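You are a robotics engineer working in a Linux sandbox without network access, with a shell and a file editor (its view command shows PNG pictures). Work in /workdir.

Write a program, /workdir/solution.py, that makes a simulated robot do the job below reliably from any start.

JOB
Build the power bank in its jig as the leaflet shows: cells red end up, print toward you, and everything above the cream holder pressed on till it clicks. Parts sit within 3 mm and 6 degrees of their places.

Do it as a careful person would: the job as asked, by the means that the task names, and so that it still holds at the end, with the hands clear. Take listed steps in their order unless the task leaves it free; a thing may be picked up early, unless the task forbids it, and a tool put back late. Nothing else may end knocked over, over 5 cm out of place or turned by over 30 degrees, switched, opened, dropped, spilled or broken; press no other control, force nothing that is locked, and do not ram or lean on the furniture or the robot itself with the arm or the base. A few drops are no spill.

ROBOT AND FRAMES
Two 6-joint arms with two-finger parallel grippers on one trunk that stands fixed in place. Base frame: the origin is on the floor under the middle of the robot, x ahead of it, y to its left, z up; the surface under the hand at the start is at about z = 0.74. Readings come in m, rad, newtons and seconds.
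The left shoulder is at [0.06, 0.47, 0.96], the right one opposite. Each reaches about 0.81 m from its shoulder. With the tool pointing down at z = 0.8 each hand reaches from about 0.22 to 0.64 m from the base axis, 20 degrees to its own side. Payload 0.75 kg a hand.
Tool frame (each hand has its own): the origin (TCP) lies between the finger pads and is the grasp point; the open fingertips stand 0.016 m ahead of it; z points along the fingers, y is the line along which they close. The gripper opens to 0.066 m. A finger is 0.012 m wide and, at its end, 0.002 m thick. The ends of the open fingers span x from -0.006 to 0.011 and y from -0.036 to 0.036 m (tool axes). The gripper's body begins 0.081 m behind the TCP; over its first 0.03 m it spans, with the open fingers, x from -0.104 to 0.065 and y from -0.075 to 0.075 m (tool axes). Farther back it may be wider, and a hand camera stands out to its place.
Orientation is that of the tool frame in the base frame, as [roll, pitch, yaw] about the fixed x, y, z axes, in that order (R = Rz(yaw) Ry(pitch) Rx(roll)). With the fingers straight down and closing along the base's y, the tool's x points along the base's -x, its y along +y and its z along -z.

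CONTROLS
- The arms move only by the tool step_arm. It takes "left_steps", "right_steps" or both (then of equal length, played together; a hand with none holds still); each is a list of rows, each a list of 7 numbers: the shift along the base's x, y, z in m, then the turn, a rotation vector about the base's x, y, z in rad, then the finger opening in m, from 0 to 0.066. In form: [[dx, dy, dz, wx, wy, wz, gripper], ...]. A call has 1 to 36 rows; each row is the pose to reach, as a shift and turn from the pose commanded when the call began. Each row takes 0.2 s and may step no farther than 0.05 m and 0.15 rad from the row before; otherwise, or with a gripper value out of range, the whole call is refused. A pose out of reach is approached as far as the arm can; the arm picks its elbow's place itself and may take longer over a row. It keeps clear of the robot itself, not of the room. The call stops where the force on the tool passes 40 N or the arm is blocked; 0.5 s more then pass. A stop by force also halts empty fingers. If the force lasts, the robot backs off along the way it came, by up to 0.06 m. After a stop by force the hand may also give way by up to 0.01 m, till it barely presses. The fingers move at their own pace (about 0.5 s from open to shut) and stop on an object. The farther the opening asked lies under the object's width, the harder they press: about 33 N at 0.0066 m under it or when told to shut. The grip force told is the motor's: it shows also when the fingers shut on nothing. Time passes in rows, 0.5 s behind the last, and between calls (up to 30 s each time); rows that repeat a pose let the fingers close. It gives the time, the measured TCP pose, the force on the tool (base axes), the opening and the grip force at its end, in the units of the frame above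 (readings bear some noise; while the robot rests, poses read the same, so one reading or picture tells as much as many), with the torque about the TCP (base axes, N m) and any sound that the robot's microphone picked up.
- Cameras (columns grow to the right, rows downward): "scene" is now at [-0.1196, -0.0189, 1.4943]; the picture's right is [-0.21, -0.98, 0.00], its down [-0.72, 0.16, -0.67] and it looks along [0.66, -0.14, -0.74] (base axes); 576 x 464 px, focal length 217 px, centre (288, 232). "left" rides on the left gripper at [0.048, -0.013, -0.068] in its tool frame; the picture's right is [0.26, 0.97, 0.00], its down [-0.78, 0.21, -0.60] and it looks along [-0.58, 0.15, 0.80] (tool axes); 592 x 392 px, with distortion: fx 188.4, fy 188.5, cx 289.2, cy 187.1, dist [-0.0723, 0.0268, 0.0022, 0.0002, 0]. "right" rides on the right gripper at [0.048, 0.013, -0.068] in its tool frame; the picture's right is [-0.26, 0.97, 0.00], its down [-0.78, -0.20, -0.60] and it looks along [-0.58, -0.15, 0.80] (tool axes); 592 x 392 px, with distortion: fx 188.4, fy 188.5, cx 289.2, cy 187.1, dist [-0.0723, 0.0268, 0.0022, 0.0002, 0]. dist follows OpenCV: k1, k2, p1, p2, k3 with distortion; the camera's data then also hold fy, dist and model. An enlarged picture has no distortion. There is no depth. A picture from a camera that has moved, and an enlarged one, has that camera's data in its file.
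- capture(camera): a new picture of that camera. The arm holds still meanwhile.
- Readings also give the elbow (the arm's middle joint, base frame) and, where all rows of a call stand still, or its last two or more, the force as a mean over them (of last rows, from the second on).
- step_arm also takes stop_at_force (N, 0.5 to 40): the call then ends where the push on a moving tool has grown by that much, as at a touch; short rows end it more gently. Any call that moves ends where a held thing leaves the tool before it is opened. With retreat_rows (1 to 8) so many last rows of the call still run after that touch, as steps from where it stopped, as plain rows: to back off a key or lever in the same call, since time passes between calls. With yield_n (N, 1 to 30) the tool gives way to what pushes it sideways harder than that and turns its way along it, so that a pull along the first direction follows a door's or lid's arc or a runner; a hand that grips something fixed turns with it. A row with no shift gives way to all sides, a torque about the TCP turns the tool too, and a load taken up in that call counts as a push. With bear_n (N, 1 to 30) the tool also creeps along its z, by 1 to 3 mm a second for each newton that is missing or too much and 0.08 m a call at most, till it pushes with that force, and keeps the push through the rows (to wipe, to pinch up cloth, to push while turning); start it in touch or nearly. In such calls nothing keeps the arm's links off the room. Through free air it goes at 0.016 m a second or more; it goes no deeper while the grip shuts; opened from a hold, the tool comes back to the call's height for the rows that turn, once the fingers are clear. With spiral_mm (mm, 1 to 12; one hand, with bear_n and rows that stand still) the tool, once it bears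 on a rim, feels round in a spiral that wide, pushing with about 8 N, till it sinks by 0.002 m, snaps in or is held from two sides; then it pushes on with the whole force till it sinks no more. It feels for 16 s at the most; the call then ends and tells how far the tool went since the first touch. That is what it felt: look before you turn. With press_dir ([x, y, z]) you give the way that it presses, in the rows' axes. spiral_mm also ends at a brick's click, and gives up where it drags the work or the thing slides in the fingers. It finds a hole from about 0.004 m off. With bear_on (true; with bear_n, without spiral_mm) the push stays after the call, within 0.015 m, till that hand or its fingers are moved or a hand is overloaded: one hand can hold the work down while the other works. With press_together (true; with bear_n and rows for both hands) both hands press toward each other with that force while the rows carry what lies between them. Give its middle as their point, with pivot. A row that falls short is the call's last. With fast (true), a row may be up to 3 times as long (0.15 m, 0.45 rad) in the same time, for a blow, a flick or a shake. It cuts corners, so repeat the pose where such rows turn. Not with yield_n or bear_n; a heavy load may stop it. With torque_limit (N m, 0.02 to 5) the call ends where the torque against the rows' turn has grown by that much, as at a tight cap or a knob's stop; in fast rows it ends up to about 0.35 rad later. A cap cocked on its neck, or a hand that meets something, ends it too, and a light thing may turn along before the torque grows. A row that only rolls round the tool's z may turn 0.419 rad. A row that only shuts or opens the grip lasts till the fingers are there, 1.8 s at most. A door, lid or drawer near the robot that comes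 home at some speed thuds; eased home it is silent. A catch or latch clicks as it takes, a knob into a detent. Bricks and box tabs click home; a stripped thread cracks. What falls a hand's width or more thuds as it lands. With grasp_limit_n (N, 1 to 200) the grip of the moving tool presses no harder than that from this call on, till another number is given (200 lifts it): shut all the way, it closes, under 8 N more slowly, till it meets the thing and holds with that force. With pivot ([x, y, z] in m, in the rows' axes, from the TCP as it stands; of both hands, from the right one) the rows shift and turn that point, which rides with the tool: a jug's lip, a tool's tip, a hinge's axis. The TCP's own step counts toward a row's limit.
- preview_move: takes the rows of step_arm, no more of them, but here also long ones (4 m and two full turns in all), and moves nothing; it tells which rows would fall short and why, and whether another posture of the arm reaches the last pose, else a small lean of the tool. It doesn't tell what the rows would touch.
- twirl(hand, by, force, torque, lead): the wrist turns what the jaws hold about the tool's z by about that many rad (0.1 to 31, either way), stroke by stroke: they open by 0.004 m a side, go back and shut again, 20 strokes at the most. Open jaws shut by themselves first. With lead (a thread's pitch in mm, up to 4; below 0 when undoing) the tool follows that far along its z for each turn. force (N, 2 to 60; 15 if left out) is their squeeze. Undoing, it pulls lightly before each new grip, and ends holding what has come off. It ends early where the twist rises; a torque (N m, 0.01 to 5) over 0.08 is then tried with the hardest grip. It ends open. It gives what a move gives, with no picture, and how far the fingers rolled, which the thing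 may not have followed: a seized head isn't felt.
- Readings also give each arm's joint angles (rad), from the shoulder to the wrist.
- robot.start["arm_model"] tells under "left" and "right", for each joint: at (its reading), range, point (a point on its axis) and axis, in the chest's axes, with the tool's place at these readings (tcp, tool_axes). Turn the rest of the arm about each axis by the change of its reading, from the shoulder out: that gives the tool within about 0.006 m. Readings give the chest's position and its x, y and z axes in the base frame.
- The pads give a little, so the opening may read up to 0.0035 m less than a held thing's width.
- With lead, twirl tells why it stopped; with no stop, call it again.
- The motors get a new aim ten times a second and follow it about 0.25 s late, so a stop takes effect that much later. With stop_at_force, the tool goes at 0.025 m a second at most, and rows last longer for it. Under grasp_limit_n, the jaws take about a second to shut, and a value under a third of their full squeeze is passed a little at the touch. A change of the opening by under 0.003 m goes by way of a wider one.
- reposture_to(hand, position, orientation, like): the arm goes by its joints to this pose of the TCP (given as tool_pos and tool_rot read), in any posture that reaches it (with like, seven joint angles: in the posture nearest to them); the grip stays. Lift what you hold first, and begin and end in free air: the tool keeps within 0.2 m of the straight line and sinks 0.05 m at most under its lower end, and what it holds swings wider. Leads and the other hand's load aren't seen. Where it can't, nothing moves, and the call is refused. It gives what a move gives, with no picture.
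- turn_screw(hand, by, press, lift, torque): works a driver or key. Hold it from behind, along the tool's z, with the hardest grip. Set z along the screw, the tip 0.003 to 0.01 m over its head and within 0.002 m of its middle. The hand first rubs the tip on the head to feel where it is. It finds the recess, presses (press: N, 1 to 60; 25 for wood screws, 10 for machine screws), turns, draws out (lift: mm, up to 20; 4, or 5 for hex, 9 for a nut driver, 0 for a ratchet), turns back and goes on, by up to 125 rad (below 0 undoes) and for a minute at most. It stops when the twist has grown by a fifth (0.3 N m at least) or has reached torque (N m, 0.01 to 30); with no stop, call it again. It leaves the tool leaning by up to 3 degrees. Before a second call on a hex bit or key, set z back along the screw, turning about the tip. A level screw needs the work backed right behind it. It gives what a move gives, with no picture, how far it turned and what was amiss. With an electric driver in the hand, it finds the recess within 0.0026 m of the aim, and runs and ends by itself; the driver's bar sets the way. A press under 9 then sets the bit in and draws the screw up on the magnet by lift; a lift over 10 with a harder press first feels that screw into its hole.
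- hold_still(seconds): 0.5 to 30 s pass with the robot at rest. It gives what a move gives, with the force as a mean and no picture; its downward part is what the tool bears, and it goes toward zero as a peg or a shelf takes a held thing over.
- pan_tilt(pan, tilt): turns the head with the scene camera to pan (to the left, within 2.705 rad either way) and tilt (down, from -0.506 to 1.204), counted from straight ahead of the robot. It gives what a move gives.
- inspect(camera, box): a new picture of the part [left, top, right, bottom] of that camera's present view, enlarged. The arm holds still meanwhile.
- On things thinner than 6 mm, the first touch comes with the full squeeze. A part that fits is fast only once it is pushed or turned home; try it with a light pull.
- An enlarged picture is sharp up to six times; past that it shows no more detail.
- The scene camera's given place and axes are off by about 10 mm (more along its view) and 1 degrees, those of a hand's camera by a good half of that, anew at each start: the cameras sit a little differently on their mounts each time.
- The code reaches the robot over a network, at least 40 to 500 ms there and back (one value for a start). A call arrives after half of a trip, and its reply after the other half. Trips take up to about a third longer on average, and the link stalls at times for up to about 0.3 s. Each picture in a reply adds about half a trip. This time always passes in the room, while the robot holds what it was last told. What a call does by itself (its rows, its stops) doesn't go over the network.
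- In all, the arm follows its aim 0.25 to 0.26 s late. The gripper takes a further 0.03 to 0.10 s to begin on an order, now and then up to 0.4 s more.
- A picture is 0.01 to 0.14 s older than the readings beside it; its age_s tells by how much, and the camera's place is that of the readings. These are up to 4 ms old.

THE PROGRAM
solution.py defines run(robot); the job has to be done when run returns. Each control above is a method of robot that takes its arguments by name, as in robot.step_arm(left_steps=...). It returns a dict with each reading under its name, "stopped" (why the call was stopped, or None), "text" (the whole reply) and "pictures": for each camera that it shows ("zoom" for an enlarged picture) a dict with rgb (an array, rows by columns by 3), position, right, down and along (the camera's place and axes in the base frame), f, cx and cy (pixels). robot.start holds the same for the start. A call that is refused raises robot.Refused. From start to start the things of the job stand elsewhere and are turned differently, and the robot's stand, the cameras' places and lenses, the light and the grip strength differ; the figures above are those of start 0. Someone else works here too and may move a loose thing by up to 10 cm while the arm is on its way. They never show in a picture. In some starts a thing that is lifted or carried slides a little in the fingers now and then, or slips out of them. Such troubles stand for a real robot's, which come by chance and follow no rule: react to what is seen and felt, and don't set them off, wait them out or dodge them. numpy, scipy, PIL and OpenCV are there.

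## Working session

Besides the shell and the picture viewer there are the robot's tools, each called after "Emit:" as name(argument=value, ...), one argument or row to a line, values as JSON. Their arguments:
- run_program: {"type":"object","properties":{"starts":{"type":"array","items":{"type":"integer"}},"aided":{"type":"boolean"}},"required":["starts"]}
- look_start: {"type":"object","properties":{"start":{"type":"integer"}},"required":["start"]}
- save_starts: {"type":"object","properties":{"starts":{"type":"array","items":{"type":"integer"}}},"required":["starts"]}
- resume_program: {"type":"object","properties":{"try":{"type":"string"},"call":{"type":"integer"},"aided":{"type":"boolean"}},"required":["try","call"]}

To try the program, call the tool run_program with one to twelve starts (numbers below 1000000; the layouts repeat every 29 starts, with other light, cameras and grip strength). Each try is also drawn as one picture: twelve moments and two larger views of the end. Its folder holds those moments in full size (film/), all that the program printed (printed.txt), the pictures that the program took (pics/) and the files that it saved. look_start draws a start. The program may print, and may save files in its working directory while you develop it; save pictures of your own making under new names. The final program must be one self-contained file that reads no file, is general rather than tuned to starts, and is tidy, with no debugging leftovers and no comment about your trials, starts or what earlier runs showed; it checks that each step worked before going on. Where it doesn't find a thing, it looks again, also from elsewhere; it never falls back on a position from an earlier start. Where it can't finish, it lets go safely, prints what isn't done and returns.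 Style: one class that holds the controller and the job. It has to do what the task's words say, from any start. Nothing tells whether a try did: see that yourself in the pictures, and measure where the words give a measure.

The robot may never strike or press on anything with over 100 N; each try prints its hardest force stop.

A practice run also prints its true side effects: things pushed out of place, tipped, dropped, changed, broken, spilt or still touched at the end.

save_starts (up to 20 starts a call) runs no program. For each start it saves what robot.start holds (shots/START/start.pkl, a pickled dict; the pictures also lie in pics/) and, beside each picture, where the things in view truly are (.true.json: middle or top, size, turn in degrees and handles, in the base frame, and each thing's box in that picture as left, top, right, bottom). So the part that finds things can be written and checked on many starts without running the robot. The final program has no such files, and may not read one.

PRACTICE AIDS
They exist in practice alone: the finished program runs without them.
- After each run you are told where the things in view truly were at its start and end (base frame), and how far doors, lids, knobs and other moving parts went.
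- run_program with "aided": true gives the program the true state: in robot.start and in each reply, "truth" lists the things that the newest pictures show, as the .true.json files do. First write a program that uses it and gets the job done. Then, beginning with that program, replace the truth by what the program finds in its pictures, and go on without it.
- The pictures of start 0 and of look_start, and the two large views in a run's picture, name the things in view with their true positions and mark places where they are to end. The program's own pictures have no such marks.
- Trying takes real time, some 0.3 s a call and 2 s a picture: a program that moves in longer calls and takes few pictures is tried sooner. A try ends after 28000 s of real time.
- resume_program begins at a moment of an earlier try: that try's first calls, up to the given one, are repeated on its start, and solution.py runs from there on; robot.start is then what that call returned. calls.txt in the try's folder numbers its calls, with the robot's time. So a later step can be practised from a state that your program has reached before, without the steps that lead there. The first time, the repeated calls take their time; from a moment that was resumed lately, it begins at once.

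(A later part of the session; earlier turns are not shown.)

```bash
cd /workdir/dev; cat geo.py
```

```text
import cv2
import numpy as np
from types import SimpleNamespace as Record
from scipy.spatial import ConvexHull
from scipy.spatial.transform import Rotation

MM = 1e-3
DEG = np.pi / 180
X, Y, Z = np.eye(3)


# ---------------------------------------------------------------- poses

def unit(v):
    v = np.asarray(v, float)
    return v / np.maximum(np.linalg.norm(v, axis=-1, keepdims=True), 1e-12)


def turn(rotvec):
    return Rotation.from_rotvec(rotvec).as_matrix()


def pose(rot=None, at=(0, 0, 0)):
    """A 4 x 4 pose from a rotation matrix and a position."""
    m = np.eye(4)
    if rot is not None:
        m[:3, :3] = rot
    m[:3, 3] = at
    return m


def inverse(m):
    out = np.zeros_like(m)
    out[..., :3, :3] = np.swapaxes(m[..., :3, :3], -1, -2)
    out[..., :3, 3] = -np.einsum("...ji,...j->...i", m[..., :3, :3], m[..., :3, 3])
    out[..., 3, 3] = 1
    return out


def carry(m, points):
    """Points given in the frame of pose m, in the frame that m is given in."""
    return np.asarray(points) @ np.swapaxes(m[..., :3, :3], -1, -2) + (m[..., None, :3, 3] if np.ndim(points) > 1 else m[..., :3, 3])


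def shifted(m, by):
    out = m.copy()
    out[..., :3, 3] += by
    return out


def nudged(m, step):
    """Pose m after a shift step[:3] and a turn step[3:] about its own origin."""
    return pose(turn(step[3:]) @ m[:3, :3], m[:3, 3] + step[:3])


def offset(a, b):
    """The step with which nudged() takes pose a to pose b."""
    return np.r_[b[:3, 3] - a[:3, 3], Rotation.from_matrix(b[:3, :3] @ a[:3, :3].T).as_rotvec()]


# ---------------------------------------------------------------- shapes
# A shape is put together from pieces, given in millimetres. Its edge samples hold a point, a
# tangent, the normals of the two faces that meet there and the radius by which the edge is rounded.
# Its solids are convex hulls.

FACES = 12
COUNT = None


def count(length, step):
    n = max(2, int(round(length / step)))
    if COUNT is not None:
        n = COUNT(n)
    return n


def samples(points, tangent, n1, n2, radius=0.0, side=0.0):
    rows = np.zeros((len(points), 14))
    rows[:, 0:3], rows[:, 3:6], rows[:, 6:9], rows[:, 9:12] = np.asarray(points) * MM, tangent, n1, n2
    rows[:, 12], rows[:, 13] = radius * MM, side
    return rows


def line(a, b, n1, n2, radius=0.0, side=0.0):
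    a, b = np.array(a, float), np.array(b, float)
    length = np.linalg.norm(b - a)
    n = count(length, max(1.5, 0.35 * length ** 0.6))
    along = (np.arange(n)[:, None] + 0.5) / n
    return samples(a + along * (b - a), unit(b - a), n1, n2, radius, side)


def ring(x, y, z, radius, axial, radial, rounding=0.0):
    n = count(2 * np.pi * radius, 1.2 + 0.15 * radius)
    angle = 2 * np.pi * (np.arange(n) + 0.5) / n
    out = np.c_[np.cos(angle), np.sin(angle), np.zeros(n)]
    return samples([x, y, z] + radius * out, np.cross(Z, out), axial * Z, radial * out if radial else axial * Z, rounding)


def solid(corners, colour, rounding=0.0):
    corners = np.array(corners, float) * MM
    planes = np.unique(ConvexHull(corners).equations.round(7), axis=0)
    planes = np.vstack([planes] + [planes[:1]] * (FACES - len(planes)))
    return Record(corners=corners, planes=planes, colour=colour, inset=(0.1 + 0.35 * rounding) * MM)


def box(x, y, z, colour, rounding=0.0):
    """A box from its spans along x, y and z; a single number is a width about 0."""
    spans = np.array([(-s / 2, s / 2) if np.isscalar(s) else s for s in (x, y, z)], float)
    edges = []
    for axis in range(3):
        i, j = (axis + 1) % 3, (axis + 2) % 3
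        for si in (-1, 1):
            for sj in (-1, 1):
                ends = np.zeros((2, 3))
                ends[:, axis] = spans[axis] + [rounding, -rounding]
                ends[:, i] = spans[i, max(si, 0)] - si * rounding
                ends[:, j] = spans[j, max(sj, 0)] - sj * rounding
                edges.append(line(*ends, si * np.eye(3)[i], sj * np.eye(3)[j], rounding))
    corners = [(a, b, c) for a in spans[0] for b in spans[1] for c in spans[2]]
    return edges + [solid(corners, colour, rounding)]


def rod(x, y, z, diameter, colour, rounding=0.0, ends=(-1, 1)):
    """An upright cylinder; ends tells which of its rims make an edge."""
    r = diameter / 2
    low, high = z[0] + rounding, z[1] - rounding
    parts = [line((x, y, low), (x, y, high), 0, 0, r, side) for side in (-1, 1)]
    parts += [ring(x, y, high if end > 0 else low, r - rounding, end, 1, rounding) for end in ends]
    angle = np.arange(10) * np.pi / 5
    return parts + [solid([(x + r * np.cos(a), y + r * np.sin(a), h) for a in angle for h in z], colour, rounding)]


def bore(x, y, z, diameter, facing=1):
    return [ring(x, y, z, diameter / 2, facing, -1)]


def disc(z, diameter):
    """The rim of a round patch of colour on a top face."""
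    return [ring(0, 0, z, diameter / 2, 1, 0)]


def window(x, y, z, width, depth, facing=1):
    """The rim of a square opening or patch in a level face."""
    w, d = width / 2, depth / 2
    return ([line((x - w, y + s * d, z), (x + w, y + s * d, z), facing * Z, -s * Y) for s in (-1, 1)]
            + [line((x + s * w, y - d, z), (x + s * w, y + d, z), facing * Z, -s * X) for s in (-1, 1)])


def shape(*pieces):
    items = [item for piece in pieces for item in piece]
    solids = [item for item in items if isinstance(item, Record)]
    planes = np.array([s.planes for s in solids]).reshape(-1, FACES, 4)
    inner = planes.copy()
    inner[..., 3] += np.array([s.inset for s in solids]).reshape(-1, 1)
    return Record(edges=np.vstack([item for item in items if not isinstance(item, Record)]), solids=solids,
                  planes=planes, inner=inner, corners=np.vstack([s.corners for s in solids]))


def placed_planes(planes, m, grow=0.0):
    normals = planes[..., :3] @ m[:3, :3].T
    return np.concatenate([normals, planes[..., 3:] - (normals @ m[:3, 3])[..., None] - grow], axis=-1)


def hidden(points, eye, planes):
    """Which points have one of these convex solids between them and the eye."""
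    if not len(planes) or not len(points):
        return np.zeros(len(points), bool)
    flat = planes.reshape(-1, 4).astype(np.float32)
    near = (flat[:, :3] @ points.T.astype(np.float32) + flat[:, 3:]).reshape(len(planes), FACES, -1)
    far = (flat[:, :3] @ eye.astype(np.float32) + flat[:, 3]).reshape(len(planes), FACES, 1)
    with np.errstate(divide="ignore", invalid="ignore"):
        cut = near / (near - far)
    enter = np.where(near > 0, np.where(far > 0, 2, cut), 0).max(1)
    leave = np.where((near <= 0) & (far > 0), cut, 1).min(1)
    return (enter < leave).any(0)


# ---------------------------------------------------------------- pictures

def picture(data):
    """A reply's picture without distortion, with its camera's pose as told and its edge strengths."""
    rgb = np.ascontiguousarray(data["rgb"], np.uint8)
    f, cx, cy = data["f"], data["cx"], data["cy"]
    if "dist" in data:
        lens = np.array([[f, 0, cx], [0, data.get("fy", f), cy], [0, 0, 1]])
        rgb = cv2.undistort(rgb, lens, np.array(data["dist"]), None, np.array([[f, 0, cx], [0, f, cy], [0, 0, 1]]))
    axes = Rotation.from_matrix(np.column_stack([data["right"], data["down"], data["along"]])).as_matrix()
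    smooth = cv2.GaussianBlur(rgb.astype(np.float32), (0, 0), 0.8)
    gx, gy = cv2.Scharr(smooth, -1, 1, 0) / 32, cv2.Scharr(smooth, -1, 0, 1) / 32
    level = cv2.GaussianBlur(smooth.mean(2), (0, 0), 5)
    tensor = np.dstack([(gx * gx).mean(2), (gx * gy).mean(2), (gy * gy).mean(2), level])
    grain = float(np.sqrt(np.median(tensor[::3, ::3, 0] + tensor[::3, ::3, 2])))
    return Record(rgb=rgb, smooth=smooth, tensor=tensor, grain=grain, f=f, centre=np.array([cx, cy]),
                  size=np.array(rgb.shape[1::-1]), pose=pose(axes, data["position"]), blockers=np.zeros((0, FACES, 4)), maps={})


def project(pic, points):
    local = (np.asarray(points) - pic.pose[:3, 3]) @ pic.pose[:3, :3]
    depth = np.maximum(local[..., 2], 1e-3)
    return pic.centre + pic.f * local[..., :2] / depth[..., None], depth


def in_view(pic, pixels, border=2):
    return ((pixels > border) & (pixels < pic.size - 1 - border)).all(-1)


def ray_to_level(pic, pixel, z):
    way = pic.pose[:3, :3] @ np.r_[(np.asarray(pixel) - pic.centre) / pic.f, 1]
    return pic.pose[:3, 3] + way * (z - pic.pose[2, 3]) / min(way[2], -1e-3)


def lookup(image, pixels):
    pixels = pixels.astype(np.float32)
    grid = pixels.reshape(len(pixels), -1, 2)
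    values = cv2.remap(image, grid[..., 0], grid[..., 1], cv2.INTER_LINEAR, borderMode=cv2.BORDER_REPLICATE)
    return values.reshape(pixels.shape[:-1] + image.shape[2:])


def edge_points(body, eye):
    """Where a shape's edge samples appear from an eye in its own frame, and which of them face it."""
    e = body.edges
    core, tangent, n1, n2, radius, side = e[:, :3], e[:, 3:6], e[:, 6:9], e[:, 9:12], e[:, 12:13], e[:, 13]
    sight = unit(eye - core)
    a, b = (n1 * sight).sum(1), (n2 * sight).sum(1)
    across = np.cross(tangent, sight)
    spread = np.linalg.norm(across, axis=1)
    across = unit(across)
    across *= np.where(side != 0, side, np.sign((across * (n1 + n2)).sum(1)))[:, None]
    rim = (side != 0) | (a * b < 0)
    out = np.where(rim[:, None], across, unit(n1 + n2))
    shown = ((side != 0) | (np.maximum(a, b) > 0.08)) & (spread > 0.2)
    return core + radius * out, out, shown, rim


def outline(body, m, pic):
    """The edge samples of a shape at pose m that the picture shows."""
    eye = carry(inverse(m), pic.pose[:3, 3])
    local, out, shown, rim = edge_points(body, eye)
    points = carry(m, local)
    pixels, depth = project(pic, points)
    index = np.flatnonzero(shown & in_view(pic, pixels) & (depth > 0.015))
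    index = index[~hidden(local[index] + 0.1 * MM * out[index], eye, body.inner)]
    index = index[~hidden(points[index], pic.pose[:3, 3], pic.blockers)]
    along = unit(project(pic, carry(m, local[index] + MM * body.edges[index, 3:6]))[0] - pixels[index])
    return Record(index=index, local=local[index], points=points[index], pixels=pixels[index], depth=depth[index],
                  normals=np.c_[-along[:, 1], along[:, 0]], rim=rim[index])


def edge_strength(pic, tensor, nx, ny):
    """The gradient along a direction, and how surely (0 to 1) that is an edge."""
    xx, xy, yy, level = np.moveaxis(tensor, -1, 0)
    along = np.maximum(nx * nx * xx + 2 * nx * ny * xy + ny * ny * yy, 0)
    clean = np.sqrt(np.maximum(along - 2.5 * np.maximum(xx + yy - along, 0), 0))
    excess = np.maximum(clean - 1.2 * pic.grain, 0)
    return np.sqrt(along), excess / (excess + 0.8 + 0.02 * level)


def edge_candidates(pic, seen, reach):
    """For each sample, the offsets along its normal at which the picture has an edge, and their weights."""
    steps = np.arange(-reach - 1, reach + 2)
    normal = seen.normals[:, None]
    spots = seen.pixels[:, None] + steps[:, None] * normal
    aside = 1.3 * normal[..., ::-1] * [1, -1]
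    tensor = sum(lookup(pic.tensor, spots + s * aside) for s in (-1, 0, 1)) / 3
    slope, sure = edge_strength(pic, tensor, normal[..., 0], normal[..., 1])
    before, middle, after = slope[:, :-2], slope[:, 1:-1], slope[:, 2:]
    peak = (middle >= before) & (middle > after) & in_view(pic, spots[:, 1:-1])
    fine = np.clip(0.5 * (after - before) / np.maximum(2 * middle - before - after, 1e-6), -0.5, 0.5)
    return steps[1:-1] + fine, np.where(peak, sure[:, 1:-1], 0)


def nearest_edges(offsets, weights, expected, width):
    score = weights ** 2 / (1 + ((offsets - expected[:, None]) / width) ** 2)
    rows, best = np.arange(len(score)), score.argmax(1)
    return offsets[rows, best], weights[rows, best]


def fit(body, start, pictures, spread, slack=3 * MM, anchor=None):
    """Refines a shape's pose until its edges lie on those of the pictures.

    spread holds the standard deviations of the anchor pose (the start, if none is given) or their
    6 x 6 information matrix; slack is how far off the start may be."""
    prior = np.diag(1 / np.square(spread)) if np.ndim(spread) == 1 else spread
    anchor = start if anchor is None else anchor
    m, information = start, prior
    for reach in (slack, slack / 2, min(slack / 4, 0.6 * MM)):
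        views = []
        for pic in pictures:
            seen = outline(body, m, pic)
            if len(seen.index) >= 6:
                pixels = max(reach * pic.f / np.median(seen.depth), 1.6)
                views.append((pic, seen, pixels, edge_candidates(pic, seen, int(min(1.5 * pixels + 2, 45)))))
        if not views:
            return Record(pose=start, match=0.0, shown=0.0, information=prior, seen=0)
        for narrow in (1.0, 0.7, 0.5, 0.4):
            information, gradient = prior.copy(), prior @ offset(m, anchor)
            agree = []
            for pic, seen, pixels, candidates in views:
                points = carry(m, seen.local)
                now, depth = project(pic, points)
                moved = ((now - seen.pixels) * seen.normals).sum(1)
                width = max(narrow * pixels, 0.8)
                found, sure = nearest_edges(*candidates, moved, width)
                miss = found - moved
                slant = ((now - pic.centre) / pic.f * seen.normals).sum(1)
                pull = np.c_[seen.normals, -slant] @ pic.pose[:3, :3].T * (pic.f / depth)[:, None]
                rows = np.c_[pull, np.cross(points - m[:3, 3], pull)]
                noise = 0.5 ** 2 + (0.12 * MM * pic.f / depth) ** 2
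                weight = sure * np.where(seen.rim, 1, 0.5) / (1 + (miss / width) ** 2) ** 2
                weight /= noise * max(1, len(miss) / 60)
                information += rows.T @ (rows * weight[:, None])
                gradient += rows.T @ (weight * miss)
                agree.append(np.minimum(2 * sure, 1) * np.exp(-0.125 * miss ** 2 / noise))
            m = nudged(m, np.linalg.solve(information, gradient))
    agree = np.concatenate(agree)
    return Record(pose=m, match=float(agree.mean()), shown=len(agree) / len(body.edges), information=information, seen=len(agree))


def edge_maps(pic, shrink):
    """Edge sureness in eight directions, at 1 / shrink of the picture's size."""
    if not pic.maps:
        angles = np.arange(8, dtype=np.float32) * np.float32(np.pi / 8)
        pic.maps[1] = [edge_strength(pic, pic.tensor, np.cos(a), np.sin(a))[1] for a in angles]
    if shrink not in pic.maps:
        kernel = np.ones((shrink | 1, shrink | 1), np.uint8)
        maps = np.array([cv2.blur(cv2.dilate(m, kernel), kernel.shape)[::shrink, ::shrink] for m in pic.maps[1]])
        pic.maps[shrink] = np.pad(maps, ((0, 0), (1, 1), (1, 1)), constant_values=0.2)
    return pic.maps[shrink]


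def search(body, start, pic, cover, tries=1500):
    """Poses, best first, whose edges match the picture; cover is the covariance of the start's error."""
    seen = outline(body, start, pic)
    if len(seen.index) < 6:
        return [start]
    every = slice(None, None, max(1, len(seen.index) // 110))
    points, normals = seen.points[every], seen.normals[every]
    way = np.round(np.arctan2(normals[:, 1], normals[:, 0]) * 8 / np.pi).astype(int) % 8
    values, vectors = np.linalg.eigh(cover)
    root = vectors * np.sqrt(np.maximum(values, 0))
    random = np.random.default_rng(0)
    arms = ((points - start[:3, 3]) @ pic.pose[:3, :3]).astype(np.float32)
    origin = (start[:3, 3] - pic.pose[:3, 3]) @ pic.pose[:3, :3]

    def pixels_after(draws):
        steps = (draws @ root.T).reshape(-1, 2, 3) @ pic.pose[:3, :3]
        local = turn(steps[:, 1]).astype(np.float32) @ arms.T + (origin + steps[:, 0]).astype(np.float32)[..., None]
        return local[:, :2] / np.maximum(local[:, 2:], 1e-3) * np.float32(pic.f) + pic.centre.astype(np.float32)[:, None]

    blur = np.sqrt(np.median(np.square(pixels_after(np.eye(6)) - seen.pixels[every].T).sum((0, 1))))
    best, scale = np.zeros((1, 6)), 1.2
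    for _ in range(4):
        shrink = int(min((2, 3, 5, 8), key=lambda s: abs(s - blur * scale / 4)))
        draws = np.vstack([best, best[random.integers(len(best), size=tries)] + scale * random.normal(size=(tries, 6))])
        maps = edge_maps(pic, shrink)
        col, row = np.moveaxis((pixels_after(draws) / shrink + 1.5).astype(np.int32), 1, 0)
        score = maps[way, np.clip(row, 0, maps.shape[1] - 1), np.clip(col, 0, maps.shape[2] - 1)].mean(1)
        best = draws[np.argsort(0.003 * np.square(draws).sum(1) - score)[:25]]
        if blur * scale < 4:
            break
        scale, tries = 0.4 * scale, max(tries // 2, 400)
    spots, kept = pixels_after(best), []
    for i in range(len(best)):
        if all(np.abs(spots[i] - spots[k]).mean() > 2.5 for k in kept):
            kept.append(i)
    return [nudged(start, root @ best[i]) for i in kept[:3]]


def covariance(spread):
    return np.diag(np.square(spread)) if np.ndim(spread) == 1 else spread


def about(cover, m, centre):
    """A covariance of shifts and turns about a centre, as one about the origin of pose m."""
    lever = np.eye(6)
    lever[:3, 3:] = np.cross(np.eye(3), m[:3, 3] - centre).T
    return lever @ covariance(cover) @ lever.T


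def locate(body, start, pic, cover, tries=1500):
    """Searches about the start for the shape in the picture and fits it there."""
    cover = covariance(cover)
    distance = np.linalg.norm(carry(start, body.corners.mean(0)) - pic.pose[:3, 3])
    prior = np.linalg.inv(cover)
    fits = [fit(body, m, [pic], prior, 5 * min(distance, 0.3) / pic.f, start) for m in search(body, start, pic, cover, tries)]
    return max(fits, key=lambda f: f.match)
```

```bash
cd /workdir/dev; cat util.py kin.py station.py tile.py
```

```text
import glob,json,pickle,os,cv2,numpy as np
from geo import *
import geo
from tile import tile
def loadpic(f):
    d=json.load(open(f[:-4]+'.json')); d['rgb']=cv2.imread(f)[...,::-1]; p=picture(d); p.name=f.split('runs/')[-1]; p.told=p.pose.copy(); return p
def loadrun(run):
    """pictures of a Dev run, each with the latest readings"""
    L=pickle.load(open('/workdir/runs/%s/log.pkl'%run,'rb')); F=[f for f in sorted(glob.glob('/workdir/runs/%s/pics/*.png'%run)) if '/000_' not in f]
    out={}; last=L[0]; k=0
    for e in L[1:]:
        if 'right_tool_pos' in e: last=e
        if e['pics']:
            f=F[k]; k+=1; p=loadpic(f); p.cam=e['kw']['camera']; p.read=last; p.zoom=e['call']=='inspect'; out[int(os.path.basename(f)[:3])]=p
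    return out
def draw(pic,items,k=1,g=0.75,crop=None):
    im=cv2.resize(pic.rgb[...,::-1],None,fx=k,fy=k,interpolation=cv2.INTER_CUBIC); im=(255*(im/255.)**g).astype(np.uint8); P=[]
    for n,(b,m) in enumerate(items):
        s=outline(b,m,pic); P.append(s.pixels)
        for (u,v) in (s.pixels+0.5)*k-0.5: cv2.circle(im,(int(round(u*16)),int(round(v*16))),14,[(255,0,255),(0,255,255),(0,255,0)][n%3],-1,cv2.LINE_AA,4)
    if crop:
        P=np.vstack(P)*k; c=(P.min(0)+P.max(0))/2; W,H=crop; x=int(np.clip(c[0]-W/2,0,max(im.shape[1]-W,0))); y=int(np.clip(c[1]-H/2,0,max(im.shape[0]-H,0))); im=im[y:y+H,x:x+W].copy()
    cv2.putText(im,getattr(pic,'name','')[-28:],(4,14),0,.45,(0,255,255),1)
    return im
def W(x,y,z,yaw=-90): return pose(turn(Z*yaw*DEG),(x,y,z))
class Frozen:
    def __init__(s): s.l=[]; s.i=0
    def __call__(s,n):
        if s.i>=len(s.l): s.l.append(n)
        s.i+=1; return s.l[s.i-1]
def bundle(make,P,free,views,poses,widths=(3,2,1.2,1,1),sig=1.0,verbose=True):
    """views: list of (pic, posekey or None). Each view has its own object pose; dims in P[free] shared."""
    fz=Frozen(); P=dict(P); P0=dict(P)
    def build(P):
        fz.i=0; geo.COUNT=fz; b=make(Record(**P)); geo.COUNT=None; return b
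    n=len(free)
    for wd in widths:
        b=build(P); db=[build({**P,k:P[k]+0.05}) for k in free]
        H=np.zeros((n+6*len(views),)*2); g=np.zeros(len(H)); rs=[]
        for i,pic in enumerate(views):
            m=poses[i]; s=outline(b,m,pic)
            sl=np.r_[np.arange(n),n+6*i+np.arange(6)]
            H[sl[n:],sl[n:]]+=1/np.array([.01]*3+[.1]*3)**2
            if len(s.index)<6: continue
            f,sure=nearest_edges(*edge_candidates(pic,s,int(2*wd+2)),np.zeros(len(s.index)),wd)
            slant=((s.pixels-pic.centre)/pic.f*s.normals).sum(1)
            pull=np.c_[s.normals,-slant]@pic.pose[:3,:3].T*(pic.f/s.depth)[:,None]
            eye=carry(inverse(m),pic.pose[:3,3])
            J=np.c_[np.array([((carry(m,edge_points(d,eye)[0][s.index])-s.points)*pull).sum(1)/0.05 for d in db]).T.reshape(len(f),n),pull,np.cross(s.points-m[:3,3],pull)]
            w=sure*np.where(s.rim,1,.5)/(1+(f/wd)**2)**2/0.5**2
            H[np.ix_(sl,sl)]+=J.T@(J*w[:,None]); g[sl]+=J.T@(w*f); rs.append(np.sqrt((w*f*f).sum()/w.sum()))
        H[np.arange(n),np.arange(n)]+=1/sig**2; g[:n]+=np.array([P0[k]-P[k] for k in free])/sig**2
        x=np.linalg.solve(H,g)
        for j,k in enumerate(free): P[k]+=x[j]
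        for i in range(len(views)): poses[i]=nudged(poses[i],x[n+6*i:n+6*i+6])
    sd=np.sqrt(np.diag(np.linalg.inv(H)))[:n]
    if verbose: print(' '.join('%s=%.2f(%.2f)'%(k,P[k],e) for k,e in zip(free,sd)),'rms',np.round(rs,2))
    return P
def pnp(pic,obj,pix):
    K=np.array([[pic.f,0,pic.centre[0]],[0,pic.f,pic.centre[1]],[0,0,1]])
    ok,r,t=cv2.solvePnP(np.array(obj,float)*MM,np.array(pix,float),K,None,flags=cv2.SOLVEPNP_SQPNP)
    return pic.pose@pose(turn(r.ravel()),t.ravel())
import numpy as np, pickle
from scipy.spatial.transform import Rotation as Rot
def rx(a): c,s=np.cos(a),np.sin(a); return np.array([[1,0,0],[0,c,-s],[0,s,c]])
def ry(a): c,s=np.cos(a),np.sin(a); return np.array([[c,0,s],[0,1,0],[-s,0,c]])
def rz(a): c,s=np.cos(a),np.sin(a); return np.array([[c,-s,0],[s,c,0],[0,0,1]])
def T(R=np.eye(3),p=(0,0,0)):
    M=np.eye(4); M[:3,:3]=R; M[:3,3]=p; return M
SG={'right':1,'left':-1}
LO=np.array([-3.05433,-1.81514,0.03491,-3.05433,-1.8326,-3.05433]); HI=np.array([3.05433,1.22173,3.10669,3.05433,2.19911,3.05433])
def shoulder(h): return np.array([0.06,-0.47*SG[h],0.96])
def q6(a): a=np.array(a,float); return a[[0,1,3,4,5,6]]
def q7(q): return [float(x) for x in (q[0],q[1],0,q[2],q[3],q[4],q[5])]
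def fk(h,q):
    s=SG[h]; R=rz(s*q[0])@ry(q[1]); p=shoulder(h)+R@[0.06,0,0.3]
    R=R@ry(q[2]); p=p+R@[0,0,0.3]
    R=R@rz(s*q[3])@ry(q[4])@rz(s*q[5]); return T(R,p+R@[0,0,0.1997])
def ik(h,M,margin=0.02):
    s=SG[h]; w=M[:3,3]-0.1997*M[:3,2]-shoulder(h); az=np.arctan2(w[1],w[0]); r=np.hypot(w[0],w[1]); d=np.linalg.norm(w)
    L1=np.hypot(.06,.3); L2=.3
    if d>L1+L2-1e-4: return []
    b=np.arccos((d*d-L1*L1-L2*L2)/(2*L1*L2)); a=np.arctan2(r,w[2])-np.arctan2(L2*np.sin(b),L1+L2*np.cos(b))
    off=np.arctan2(.06,.3); q1=a-off; q2=b+off
    R=(rz(az)@ry(q1+q2)).T@M[:3,:3]; out=[]
    for f in (1,-1):
        q4=f*np.arccos(np.clip(R[2,2],-1,1)); q3=np.arctan2(f*R[1,2],f*R[0,2]); q5=np.arctan2(f*R[2,1],-f*R[2,0])
        q=np.array([s*az,q1,q2,s*q3,q4,s*q5])
        if (q>LO+margin).all() and (q<HI-margin).all(): out.append(q)
    return out
def rpy(R): return [float(x) for x in Rot.from_matrix(R).as_euler('xyz')]
def pose(r,h): return T(Rot.from_euler('xyz',r[h+'_tool_rot']).as_matrix(),r[h+'_tool_pos'])
def tool(az,tilt,top=False,roll=0):
    """tool z tilted from straight down toward azimuth az; top: camera on the outer side"""
    return rz(az)@ry(np.pi-tilt)@rz((np.pi if top else 0)+roll)
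class Dev:
    def __init__(s,robot):
        s.r=robot; s.last=robot.start; s.log=[]; s.cmd={h:pose(robot.start,h) for h in SG}; s.w={h:0.066 for h in SG}; s.n=0
        s.rec('start',{},robot.start)
    def rec(s,name,kw,r):
        e={k:v for k,v in r.items() if k!='pictures'}; e['call']=name; e['kw']=kw; e['n']=s.n; e['cmd']={h:s.cmd[h].copy() for h in SG}
        e['pics']={c:{k:v for k,v in p.items() if k!='rgb'} for c,p in r.get('pictures',{}).items()}
        s.log.append(e)
        if 'right_tool_pos' in r: s.last=r
    def call(s,name,**kw):
        r=getattr(s.r,name)(**kw); s.n+=1; s.rec(name,kw,r); return r
    def go(s,h,M,like=None):
        S=ik(h,M); cur=q6(s.last[h+'_joint angles']) if like is None else like
        if not S: print('no ik',h,M[:3,3]); return None
        q=min(S,key=lambda q:np.abs(q-cur).sum())
        old=s.cmd[h]; s.cmd[h]=M.copy()
        try: return s.call('reposture_to',hand=h,position=[float(x) for x in M[:3,3]],orientation=rpy(M[:3,:3]),like=q7(q))
        except s.r.Refused as e: print('refused',e); s.cmd[h]=old
    def step(s,h,M=None,w=None,v=0.03,hold=0,**kw):
        A=s.cmd[h]; M=A if M is None else M; w=s.w[h] if w is None else w
        d=M[:3,3]-A[:3,3]; rv=Rot.from_matrix(M[:3,:3]@A[:3,:3].T).as_rotvec()
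        n=int(max(1,np.ceil(np.linalg.norm(d)/v-1e-9),np.ceil(np.linalg.norm(rv)/0.12)))
        rows=[[float(x) for x in np.r_[d*min(i,n)/n,rv*min(i,n)/n,w]] for i in range(1,n+1+hold)]
        s.cmd[h]=M.copy(); s.w[h]=w
        return s.call('step_arm',**{h+'_steps':rows},**kw)
    def save(s): pickle.dump(s.log,open('log.pkl','wb'))
    def zoom(s,cam,u,v,k):
        W,H=(576,464) if cam=='scene' else (592,392)
        a,b=W/k/2,H/k/2; u=min(max(u,a),W-a); v=min(max(v,b),H-b)
        return s.call('inspect',camera=cam,box=[int(round(u-a)),int(round(v-b)),int(round(u+a)),int(round(v+b))])
def proj(p,X):
    d=np.asarray(X)-p['position']; z=d@p['along']; return p['cx']+p['f']*(d@p['right'])/z, p['cy']+p['f']*(d@p['down'])/z
def cam_in_tool(h):
    s=SG[h]; r=np.array([-0.26*s,0.97,0]); a=np.array([-0.58,-0.15*s,0.80]); a/=np.linalg.norm(a); r-=a*(a@r); r/=np.linalg.norm(r)
    return T(np.column_stack([r,np.cross(a,r),a]),[0.048,0.013*s,-0.068])
HP=np.array([[x,y,0.016] for x in(-.006,.011) for y in(-.036,.036)]+[[x,y,-.081] for x in(-.03,.035) for y in(-.075,.075)]+[[-.104,y,z] for y in(-.025,.025) for z in(-.087,-.125)]+[[.065,0,-.075]]+[[x,y,-.2] for x in(-.04,.04) for y in(-.04,.04)])
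def view(D,h,X,az,zen,dist,k,zmin=0.845,wide=True,n=6000):
    """camera at dist from X, at zenith angle zen, in azimuth az (deg)"""
    az,zen=np.radians(az),np.radians(zen); X=np.array(X,float)
    C=X+dist*np.array([np.cos(az)*np.sin(zen),np.sin(az)*np.sin(zen),np.cos(zen)]); K=cam_in_tool(h); best=None
    cur=q6(D.last[h+'_joint angles']); d=(X-C)/dist; rng=np.random.default_rng(0)
    for i in range(n):
        u,v=rng.uniform(-.7,.7),rng.uniform(-.65,-.3); c=np.array([u,v,1]); c/=np.linalg.norm(c)
        ax=np.cross(c,d); R=Rot.from_rotvec(d*rng.uniform(-np.pi,np.pi)).as_matrix()@Rot.from_rotvec(ax/np.linalg.norm(ax)*np.arccos(c@d)).as_matrix()
        M=T(R,C)@np.linalg.inv(K)
        if (HP@M[2,:3]+M[2,3]).min()<zmin or (HP@M[0,:3]+M[0,3]).max()>0.74: continue
        for q in ik(h,M,0.15):
            if q[2]<0.4: continue
            s=abs(u)*2+0.3*np.abs(q-cur).sum()+abs(v+.45)
            if best is None or s<best[0]: best=(s,M,u,v,q)
    if best is None: print('no view',X,az,zen); return
    if D.go(h,best[1],best[4]) is None: return
    D.call('hold_still',seconds=0.5)
    if wide: D.call('capture',camera=h)
    u,v=best[2:4]; r2=u*u+v*v; g=1-.0723*r2+.0268*r2*r2
    if k: D.zoom(h,289+188*u*g,187+188*v*g,k)
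    print('view',D.n,h,X,round(np.degrees(az)),round(np.degrees(zen)))
from util import *
from kin import q6,pose as rpose
def c(x,w): return (x-w/2,x+w/2)
BASE=shape(box(116,68,(3.6,22),'k',0.1),*[bore(26*(i-1.5),s*22,22,19.05) for i in range(4) for s in(-1,1)],
      *[rod(s*52.5,0,(22,56),7.6,'k',0,(1,)) for s in(-1,1)],
      *[box(sorted((s*63.6,s*72)),84,(3,3.3),'s',.1) for s in(-1,1)],*[box(sorted((a*30,a*63.6)),sorted((s*38.9,s*46)),(3,3.3),'s',.1) for s in(-1,1) for a in(-1,1)])
def stationf(p):
    return shape(box(116,68,(3.6,p.top),'k',0.1),*[bore(26*(i-1.5),s*22,p.top,19.05) for i in range(4) for s in(-1,1)],
      *[rod(s*52.5,0,(p.top,p.top+34),7.6,'k',0,(1,)) for s in(-1,1)],
      *[box(sorted((s*63.6,s*72)),84,(p.jh-.3,p.jh),'s',.1) for s in(-1,1)],*[box(sorted((a*30,a*63.6)),sorted((s*38.9,s*46)),(p.jh-.3,p.jh),'s',.1) for s in(-1,1) for a in(-1,1)],
      box((p.mx0,p.mx1),(p.my0,p.my1),(-8,-.1),'b',1.0),
      *[box(c(p.rx,p.rl),c(y,p.rw),(0,p.rh),'g',.3) for y in(p.ry0,p.ry1)],
      *[box(c(p.nx,p.nl),c(y,p.nw),(0,p.nh),'g',.3)+bore(p.nx-p.np,y,p.nh,p.nd)+bore(p.nx+p.np,y,p.nh,p.nd) for y in(p.ny0,p.ny1)],
      box(c(p.bx,p.bl),c(p.by,p.bw),(0,p.bh),'g',.3),window(p.bx,p.by,p.bh,p.bsl,p.bsw),
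      box(c(p.dx,p.dl),c(p.by,p.dw),(0,p.dh),'g',.3),window(p.dx,p.by,p.dh,p.dsl,p.dsw),
      *[box(c(x,p.pl),c(p.py,p.pw),(0,p.ph),'g',.3)+window(x,p.py,p.ph,p.psl,p.psw) for x in(p.px-p.pp,p.px,p.px+p.pp)],
      *[box(c(p.hx+s*p.hp,p.hw),c(p.hy,p.hl),(0,p.hh),'k',.3) for s in(-1,1)])
SP=dict(top=22,jh=3.3,mx0=-400,mx1=400,my0=-215,my1=105,rx=-282,rl=196,rw=32,rh=16,ry0=-110,ry1=-175,nx=-190,nl=84,nw=20,nh=14,ny0=20,ny1=-40,np=26,nd=6,bx=-70,bl=80,by=-160,bw=26,bh=10,bsl=25.2,bsw=5.6,dx=45,dl=32,dw=26,dh=10,dsl=14,dsw=5.2,px=160,pp=45,py=-170,pl=26,pw=20,ph=12,psl=13.4,psw=5.6,hx=-335,hp=26,hw=7,hy=-15,hl=70,hh=7)
ST=stationf(Record(**SP)); JW=W(.6225,-.065,.748)
def fingers(h,M,w):
    return np.array([placed_planes(solid([(x,s*(w*500+y),z) for x,y,z in [(-7,0,17),(9,0,17),(-7,3,17),(9,3,17),(-30,2,-55),(33,2,-55),(-30,26,-45),(33,26,-45)]],'k').planes,M,0.006) for s in(-1,1)])
import cv2,numpy as np,sys,glob
def tile(I,cols,out,g=1.0):
    h=max(i.shape[0] for i in I); w=max(i.shape[1] for i in I)
    I=[cv2.copyMakeBorder(i,0,h-i.shape[0],0,w-i.shape[1],0) for i in I]
    while len(I)%cols: I.append(np.zeros_like(I[0]))
    M=np.vstack([np.hstack(I[k:k+cols]) for k in range(0,len(I),cols)])
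    cv2.imwrite(out,(255*(M/255.)**g).astype(np.uint8))
if __name__=='__main__':
    run,cols,g,rot=sys.argv[1],int(sys.argv[2]),float(sys.argv[3]),int(sys.argv[4]); I=[]
    for n in sys.argv[5:]:
        f=glob.glob('/workdir/runs/%s/pics/%03d_*.png'%(run,int(n)))[0]; i=cv2.imread(f)
        if rot: i=i[::-1,::-1].copy()
        cv2.putText(i,n,(4,16),0,.55,(0,255,255),1); I.append(i)
    tile(I,cols,'/workdir/pics/a.png',g)
```

```bash
cd /workdir/dev; cat m4.py m5.py m6.py e3.py m3.py; ls /workdir/shots /workdir/shots/0 /workdir/shots/0/pics /workdir/pics
```

```text
from station import *
import kin
from scipy.optimize import least_squares
out=pickle.load(open('cal.pkl','rb'))
def frames(h,q):
    s=kin.SG[h]; sh=kin.shoulder(h); ax=[];pt=[]
    R=np.eye(3); ax.append(s*Z); pt.append(sh); R=kin.rz(s*q[0]); ax.append(R[:,1]); pt.append(sh); R=R@kin.ry(q[1]); el=sh+R@[.06,0,.3]; ax.append(R[:,1]); pt.append(el)
    R=R@kin.ry(q[2]); wr=el+R@[0,0,.3]; ax.append(s*R[:,2]); pt.append(wr); R=R@kin.rz(s*q[3]); ax.append(R[:,1]); pt.append(wr); R=R@kin.ry(q[4]); ax.append(s*R[:,2]); pt.append(wr); R=R@kin.rz(s*q[5])
    return np.array(ax),np.array(pt),pose(R,wr+R@[0,0,.1997])
def grav(h,q):
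    ax,pt,M=frames(h,q); ms=[(1,.8,pt[1]+.7*(pt[2]-pt[1])),(2,.75,pt[2]+.55*(pt[3]-pt[2])),(5,.7,carry(M,[-.012,0,-.11]))]
    return np.array([sum(m*9.81*np.cross(c-pt[i],-Z)@ax[i] for k,m,c in ms if k>=i) for i in range(6)])
if __name__=='__main__':
  for run,O in out.items():
    for h in('right','left'):
        o=[x for x in O if x['cam']==h and x['match']>.5]
        Ks=[inverse(rpose(x['read'],h))@x['told'] for x in o]; K=nudged(Ks[0],np.mean([offset(Ks[0],k) for k in Ks],0))
        if run=='008_start0' or h=='right': print(run,h,K[:3].round(4).T.ravel(),(np.std([offset(K,k) for k in Ks],0)*1e3).round(2))
        for x in o:
            q0=q6(x['read'][h+'_joint angles']); x['q']=min(kin.ik(h,x['told']@inverse(K),-.1),key=lambda q:abs(q-q0).sum()); x['g']=grav(h,x['q'])
        def res(p,mode):
            r=[]
            for x in o:
                dq=p[:6].copy()
                if mode>=1: dq+=p[18:24]*x['g']
                if mode>=2: dq+=p[24:30]*np.tanh(x['g']/.03)
                C=nudged(pose(None,kin.shoulder(h)),p[12:18])@pose(None,-kin.shoulder(h))@frames(h,x['q']+dq)[2]@K@nudged(np.eye(4),p[6:12])
                e=offset(x['m'],x['told']@inverse(C)@JW); x['e']=offset(C,x['true']); cov=np.linalg.inv(x['info'])+about([.0003]*3+[.002]*3,JW,x['told'][:3,3])
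                r.append(np.linalg.solve(np.linalg.cholesky(cov),e))
            return np.r_[np.concatenate(r),p/np.array([.04]*6+[.005]*3+[.01]*3+[.002]*3+[.003]*3+[.02]*6+[.02]*6)]
        for mode in(0,1,2):
            f=least_squares(res,np.zeros(30),args=(mode,),loss='soft_l1',max_nfev=12); res(f.x,mode); E=np.array([x['e'] for x in o])
            print('  mode',mode,'cost %.0f'%f.cost,'rms',(E.std(0)*1e3).round(1),*([(f.x*1e3).round(1).reshape(5,6).tolist()] if mode==2 else []))
from m4 import *
np.set_printoptions(linewidth=200,suppress=True)
def solve(h,o,K,mode):
    sd=np.array([.05]*6+[.005]*3+[.01]*3+[.002]*3+[.003]*3+[.02 if mode>=1 else 1e-7]*6+[.02 if mode>=2 else 1e-7]*6+[.002 if mode>=3 else 1e-7]*6); p=np.zeros(36)
    for it in range(6):
        H=np.diag(1/sd**2); g=-p/sd**2; E=[];cost=0
        for x in o:
            sg=np.tanh(x['g']/.02); dq=p[:6]+p[18:24]*x['g']+p[24:30]*sg+p[30:]*x['fr']
            ax,pt,M=frames(h,x['q']+dq); C=nudged(pose(None,kin.shoulder(h)),p[12:18])@pose(None,-kin.shoulder(h))@M@K@nudged(np.eye(4),p[6:12]); c=C[:3,3]
            Jq=np.vstack([np.cross(ax,c-pt).T,ax.T]); Jk=np.kron(np.eye(2),C[:3,:3]); Jb=np.eye(6); Jb[:3,3:]=np.cross(np.eye(3),c-kin.shoulder(h)).T
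            J=np.c_[Jq,Jk,Jb,Jq*x['g'],Jq*sg,Jq*x['fr']]
            e=offset(C,x['true']); lev=np.eye(6); lev[:3,3:]=np.cross(np.eye(3),c-x['m'][:3,3]).T
            cov=lev@np.linalg.inv(x['info'])@lev.T+np.diag([.0002]*3+[.001]*3)**2; Wt=np.linalg.inv(cov); d=e@Wt@e; w=1/(1+d/20) if it>0 else 1
            H+=w*J.T@Wt@J; g+=w*J.T@Wt@e; E.append(e); cost+=20*np.log1p(d/20); x['e']=e; x['d']=d; x['eq']=np.linalg.solve(Jq.T@Wt@Jq+np.eye(6)/.02**2,Jq.T@Wt@e)
        p+=np.linalg.solve(H,g)
    return p,np.array(E),cost,np.sqrt(np.diag(np.linalg.inv(H)))
if __name__=='__main__':
  for run,O in out.items():
    for h in('right','left'):
        o=[x for x in O if x['cam']==h and x['match']>.5]
        K=pose(Rotation.from_matrix(np.array([[-.2557*kin.SG[h],.9668,0],[-.776,-.2052*kin.SG[h],-.5964],[-.5766,-.1526*kin.SG[h],.8027]]).T).as_matrix(),[.0475,.0127*kin.SG[h],-.068])
        for x in o:
            q0=q6(x['read'][h+'_joint angles']); x['q']=min(kin.ik(h,x['told']@inverse(K),-.1),key=lambda q:abs(q-q0).sum()); x['g']=grav(h,x['q'])
            qc=min(kin.ik(h,x['read']['cmd'][h],-.1),key=lambda q:abs(q-q0).sum()); x['fr']=(qc-x['q'])/.01
        for mode in(0,1,2,3):
            p,E,cost,sd=solve(h,o,K,mode)
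            print(run,h,mode,'cost %.0f'%cost,'rms',(E.std(0)*1e3).round(1),*([(p*1e3).round(1).reshape(6,6).tolist()] if mode in(0,3) else []))
            if mode==0 and run=='008_start0' and h=='right':
                for x in o[::2]: print('   ',x['k'],x['q'].round(2),x['g'].round(2),round(x['d']),(x['eq']*1e3).round(0))
from m4 import *
np.set_printoptions(linewidth=200,suppress=True,precision=2)
for run in out:
  L=pickle.load(open('../runs/%s/log.pkl'%run,'rb'))
  for h in('right','left'):
    rows=[];pq=None
    for e in L[2:]:
        if h+'_tool_pos' not in e: continue
        q=q6(e[h+'_joint angles']); S=kin.ik(h,e['cmd'][h],-.1); c=min(S,key=lambda s:abs(s-q).sum())
        mv=e['kw'].get('hand')==h or h+'_steps' in e['kw']
        if mv and pq is not None: dq=q-pq
        if mv or pq is None: pq=q
        if e['call']=='hold_still' and not mv and 'dq' in dir() and np.abs(dq).max()>.05:
            ax,pt,M=frames(h,q); J=np.vstack([np.cross(ax,M[:3,3]-pt).T,ax.T]); f=np.r_[e.get(h+'_mean force',e[h+'_force']),e[h+'_torque']]
            rows.append((c-q,J.T@f,grav(h,q),dq)); dq=np.zeros(6)
    E,Tq,G,DQ=[np.array(x) for x in zip(*rows)]
    print(run,h,len(E))
    for i in range(6):
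        A=np.c_[E[:,i],G[:,i]]; k=np.linalg.lstsq(A,Tq[:,i],rcond=None)[0]
        ok=abs(DQ[:,i])>.03; B=np.c_[G[ok,i],np.sign(DQ[ok,i]),np.sign(DQ[ok,i])*abs(G[ok,i])]; b=np.linalg.lstsq(B,E[ok,i],rcond=None)[0]
        print('  j',i,'kp,g',k,'res',round((A@k-Tq[:,i]).std(),2),' err=g,sign,sign|g| (mrad)',b*1e3,'res',round((B@b-E[ok,i]).std()*1e3,1),'range',(np.percentile(E[:,i],[0,100])*1e3).round())
def run(robot):
    D=Dev(robot); rng=np.random.default_rng(int(abs(robot.start['right_tool_pos'][0])*1e4))
    D.go('left',T(tool(0,0),(0.33,0.52,1.1)))
    for h in ('right','left'):
        s=SG[h]; K=cam_in_tool(h)
        D.go(h,T(tool(0,0),(0.36,-0.25*s,0.9)))
        for w in (.066,.04,.02,.006):
            D.step(h,w=w,hold=3); D.call('inspect',camera=h,box=[0,0,592,392] if w==.066 else [148,100,444,296])
        D.step(h,w=.066,hold=2)
        Ms=[]
        while len(Ms)<22:
            P=np.array([rng.uniform(.35,.66),rng.uniform(-.3,.15) if s>0 else rng.uniform(-.1,.33),rng.uniform(.87,1.02)])
            M=T(tool(rng.uniform(-np.pi,np.pi),rng.uniform(0,1.2),False,rng.uniform(-np.pi,np.pi)),P)
            if (HP@M[2,:3]+M[2,3]).min()<.86 or (HP@M[0,:3]+M[0,3]).max()>0.73: continue
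            S=ik(h,M,.1)
            if not S or S[0][2]<.3 or abs(S[0][4])<.3: continue
            C=M@K; n=0
            for X in [(.62,-.065,.76),(.62,-.065,.76),(.46,0,.76),(.46,-.11,.76),(.45,-.22,.76),(.48,.22,.76),(.61,.125,.76)]:
                l=(np.array(X)-C[:3,3])@C[:3,:3]
                n+= l[2]>0 and abs(l[0]/l[2])<1.2 and -.85<l[1]/l[2]<-.1
            if n>=4: Ms.append((S[0],M))
        cur=q6(D.last[h+'_joint angles'])
        while Ms:
            i=int(np.argmin([np.abs(q-cur).sum() for q,_ in Ms])); cur,M=Ms.pop(i)
            if D.go(h,M,cur) is None: continue
            D.call('hold_still',seconds=.5); D.call('capture',camera=h)
        if h=='right':
            M=T(tool(.6,.8,True,.5),(.62,-.065,.89)); D.go(h,M); D.call('hold_still',seconds=.5); D.call('inspect',camera=h,box=[110,20,480,265])
            for ax in range(3):
                for d in (1,1,1,1,1,1,-1,-1,-1,-1,-1,-1):
                    M=M.copy(); M[ax,3]+=d*.001; D.step(h,M)
                D.call('inspect',camera=h,box=[110,20,480,265])
            for i in range(4): D.call('hold_still',seconds=1)
            for d in ([0,0,.01],[0,0,-.01],[0,.01,0],[0,-.01,0],[-.01,0,0],[.01,0,0]):
                M=M.copy(); M[:3,3]+=d; D.step(h,M); D.call('inspect',camera=h,box=[110,20,480,265]); D.call('hold_still',seconds=1)
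        D.go(h,T(tool(0,0),(0.33,-0.52*s,1.1)))
    D.save()
from station import *
import time
out={}; V=[];ps=[]
for run in ('008_start0','008_start2','008_start7'):
    R=loadrun(run); t0=time.time(); out[run]=[]
    for k,p in R.items():
        if p.zoom and abs(p.f-300)>15: continue
        p.blockers=fingers(p.cam,rpose(p.read,p.cam),.066)
        r=locate(ST,JW,p,about([.008]*3+[.035]*3,JW,p.pose[:3,3]),3000); p.maps={}
        true=JW@inverse(r.pose)@p.pose
        out[run].append(dict(k=k,cam=p.cam,zoom=p.zoom,told=p.told,true=true,match=r.match,seen=r.seen,read=p.read,info=r.information,m=r.pose))
        if r.match>.6 and not p.zoom and len(V)<70: V.append(p); ps.append(r.pose)
    print(run,time.time()-t0,len(out[run]),np.round([o['match'] for o in out[run]],2))
pickle.dump(out,open('cal.pkl','wb'))
P=bundle(stationf,SP,list(SP),V,ps,widths=(1.5,1,1),sig=1)
/workdir/pics:
a.png
b.png
m1.png
m2.png
m3.png
m4.png
m5.png
m6.png
m7.png
m8.png
m9.png

/workdir/shots:
0
1
10
11
12
13
14
15
16
17
18
2
3
4
5
6
7
8
9

/workdir/shots/0:
pics
start.pkl

/workdir/shots/0/pics:
000_left.json
000_left.png
000_left.true.json
000_right.json
000_right.png
000_right.true.json
000_scene.json
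000_scene.png
000_scene.true.json
```

View /workdir/start0/pics/000_scene.png

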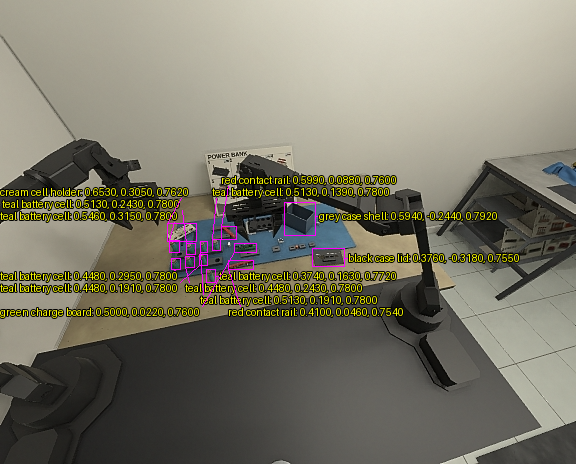

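```bash
cd /workdir/dev; export OMP_NUM_THREADS=1; python3 tile.py 007_start0 3 0.7 0 19 98 24 28 33 80 37 42 47; python3 -c "
import cv2; print(cv2.imread('/workdir/pics/a.png').shape)"
```

```text
(1179, 1776, 3)
```

View /workdir/pics/a.png

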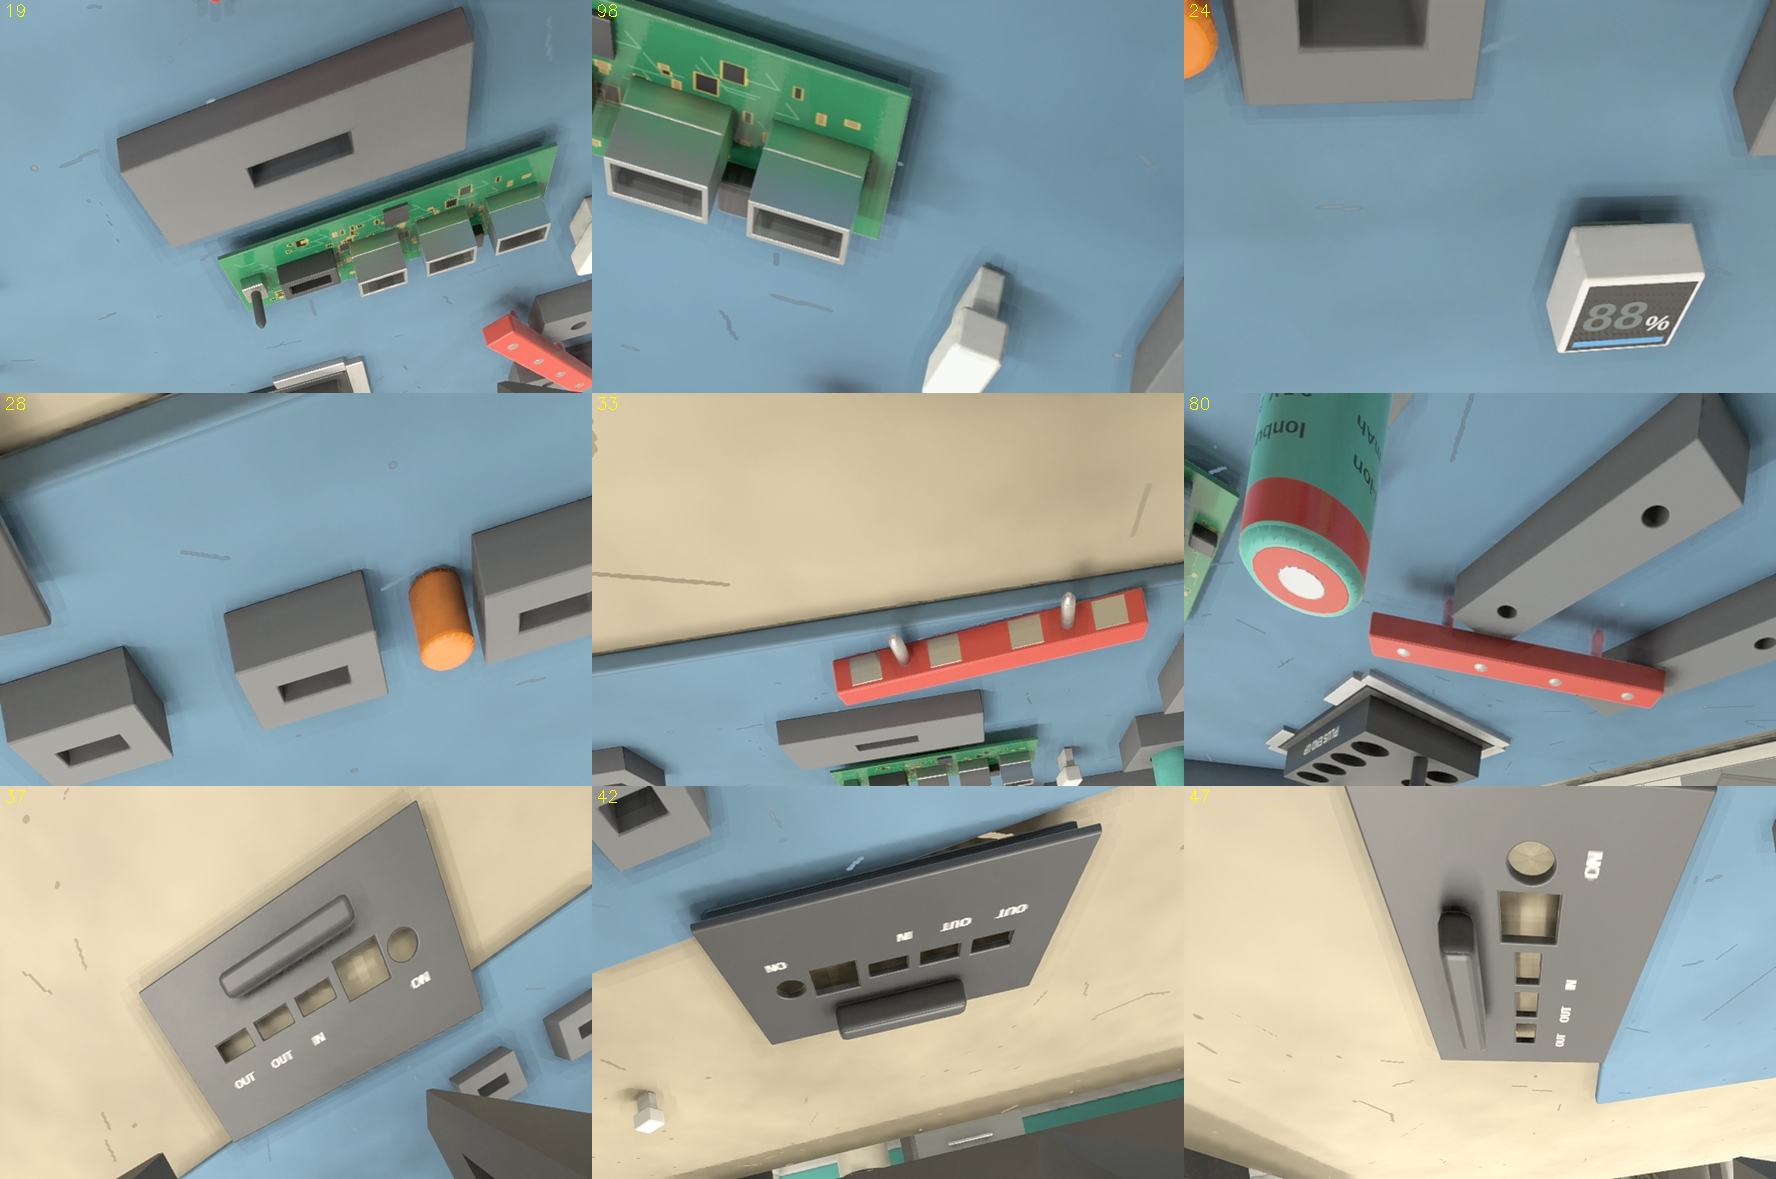

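```bash
cd /workdir/dev; export OMP_NUM_THREADS=1; python3 tile.py 007_start0 3 0.7 0 51 56 60 65 71 76 85 103 10
```

```text
(no output)
```

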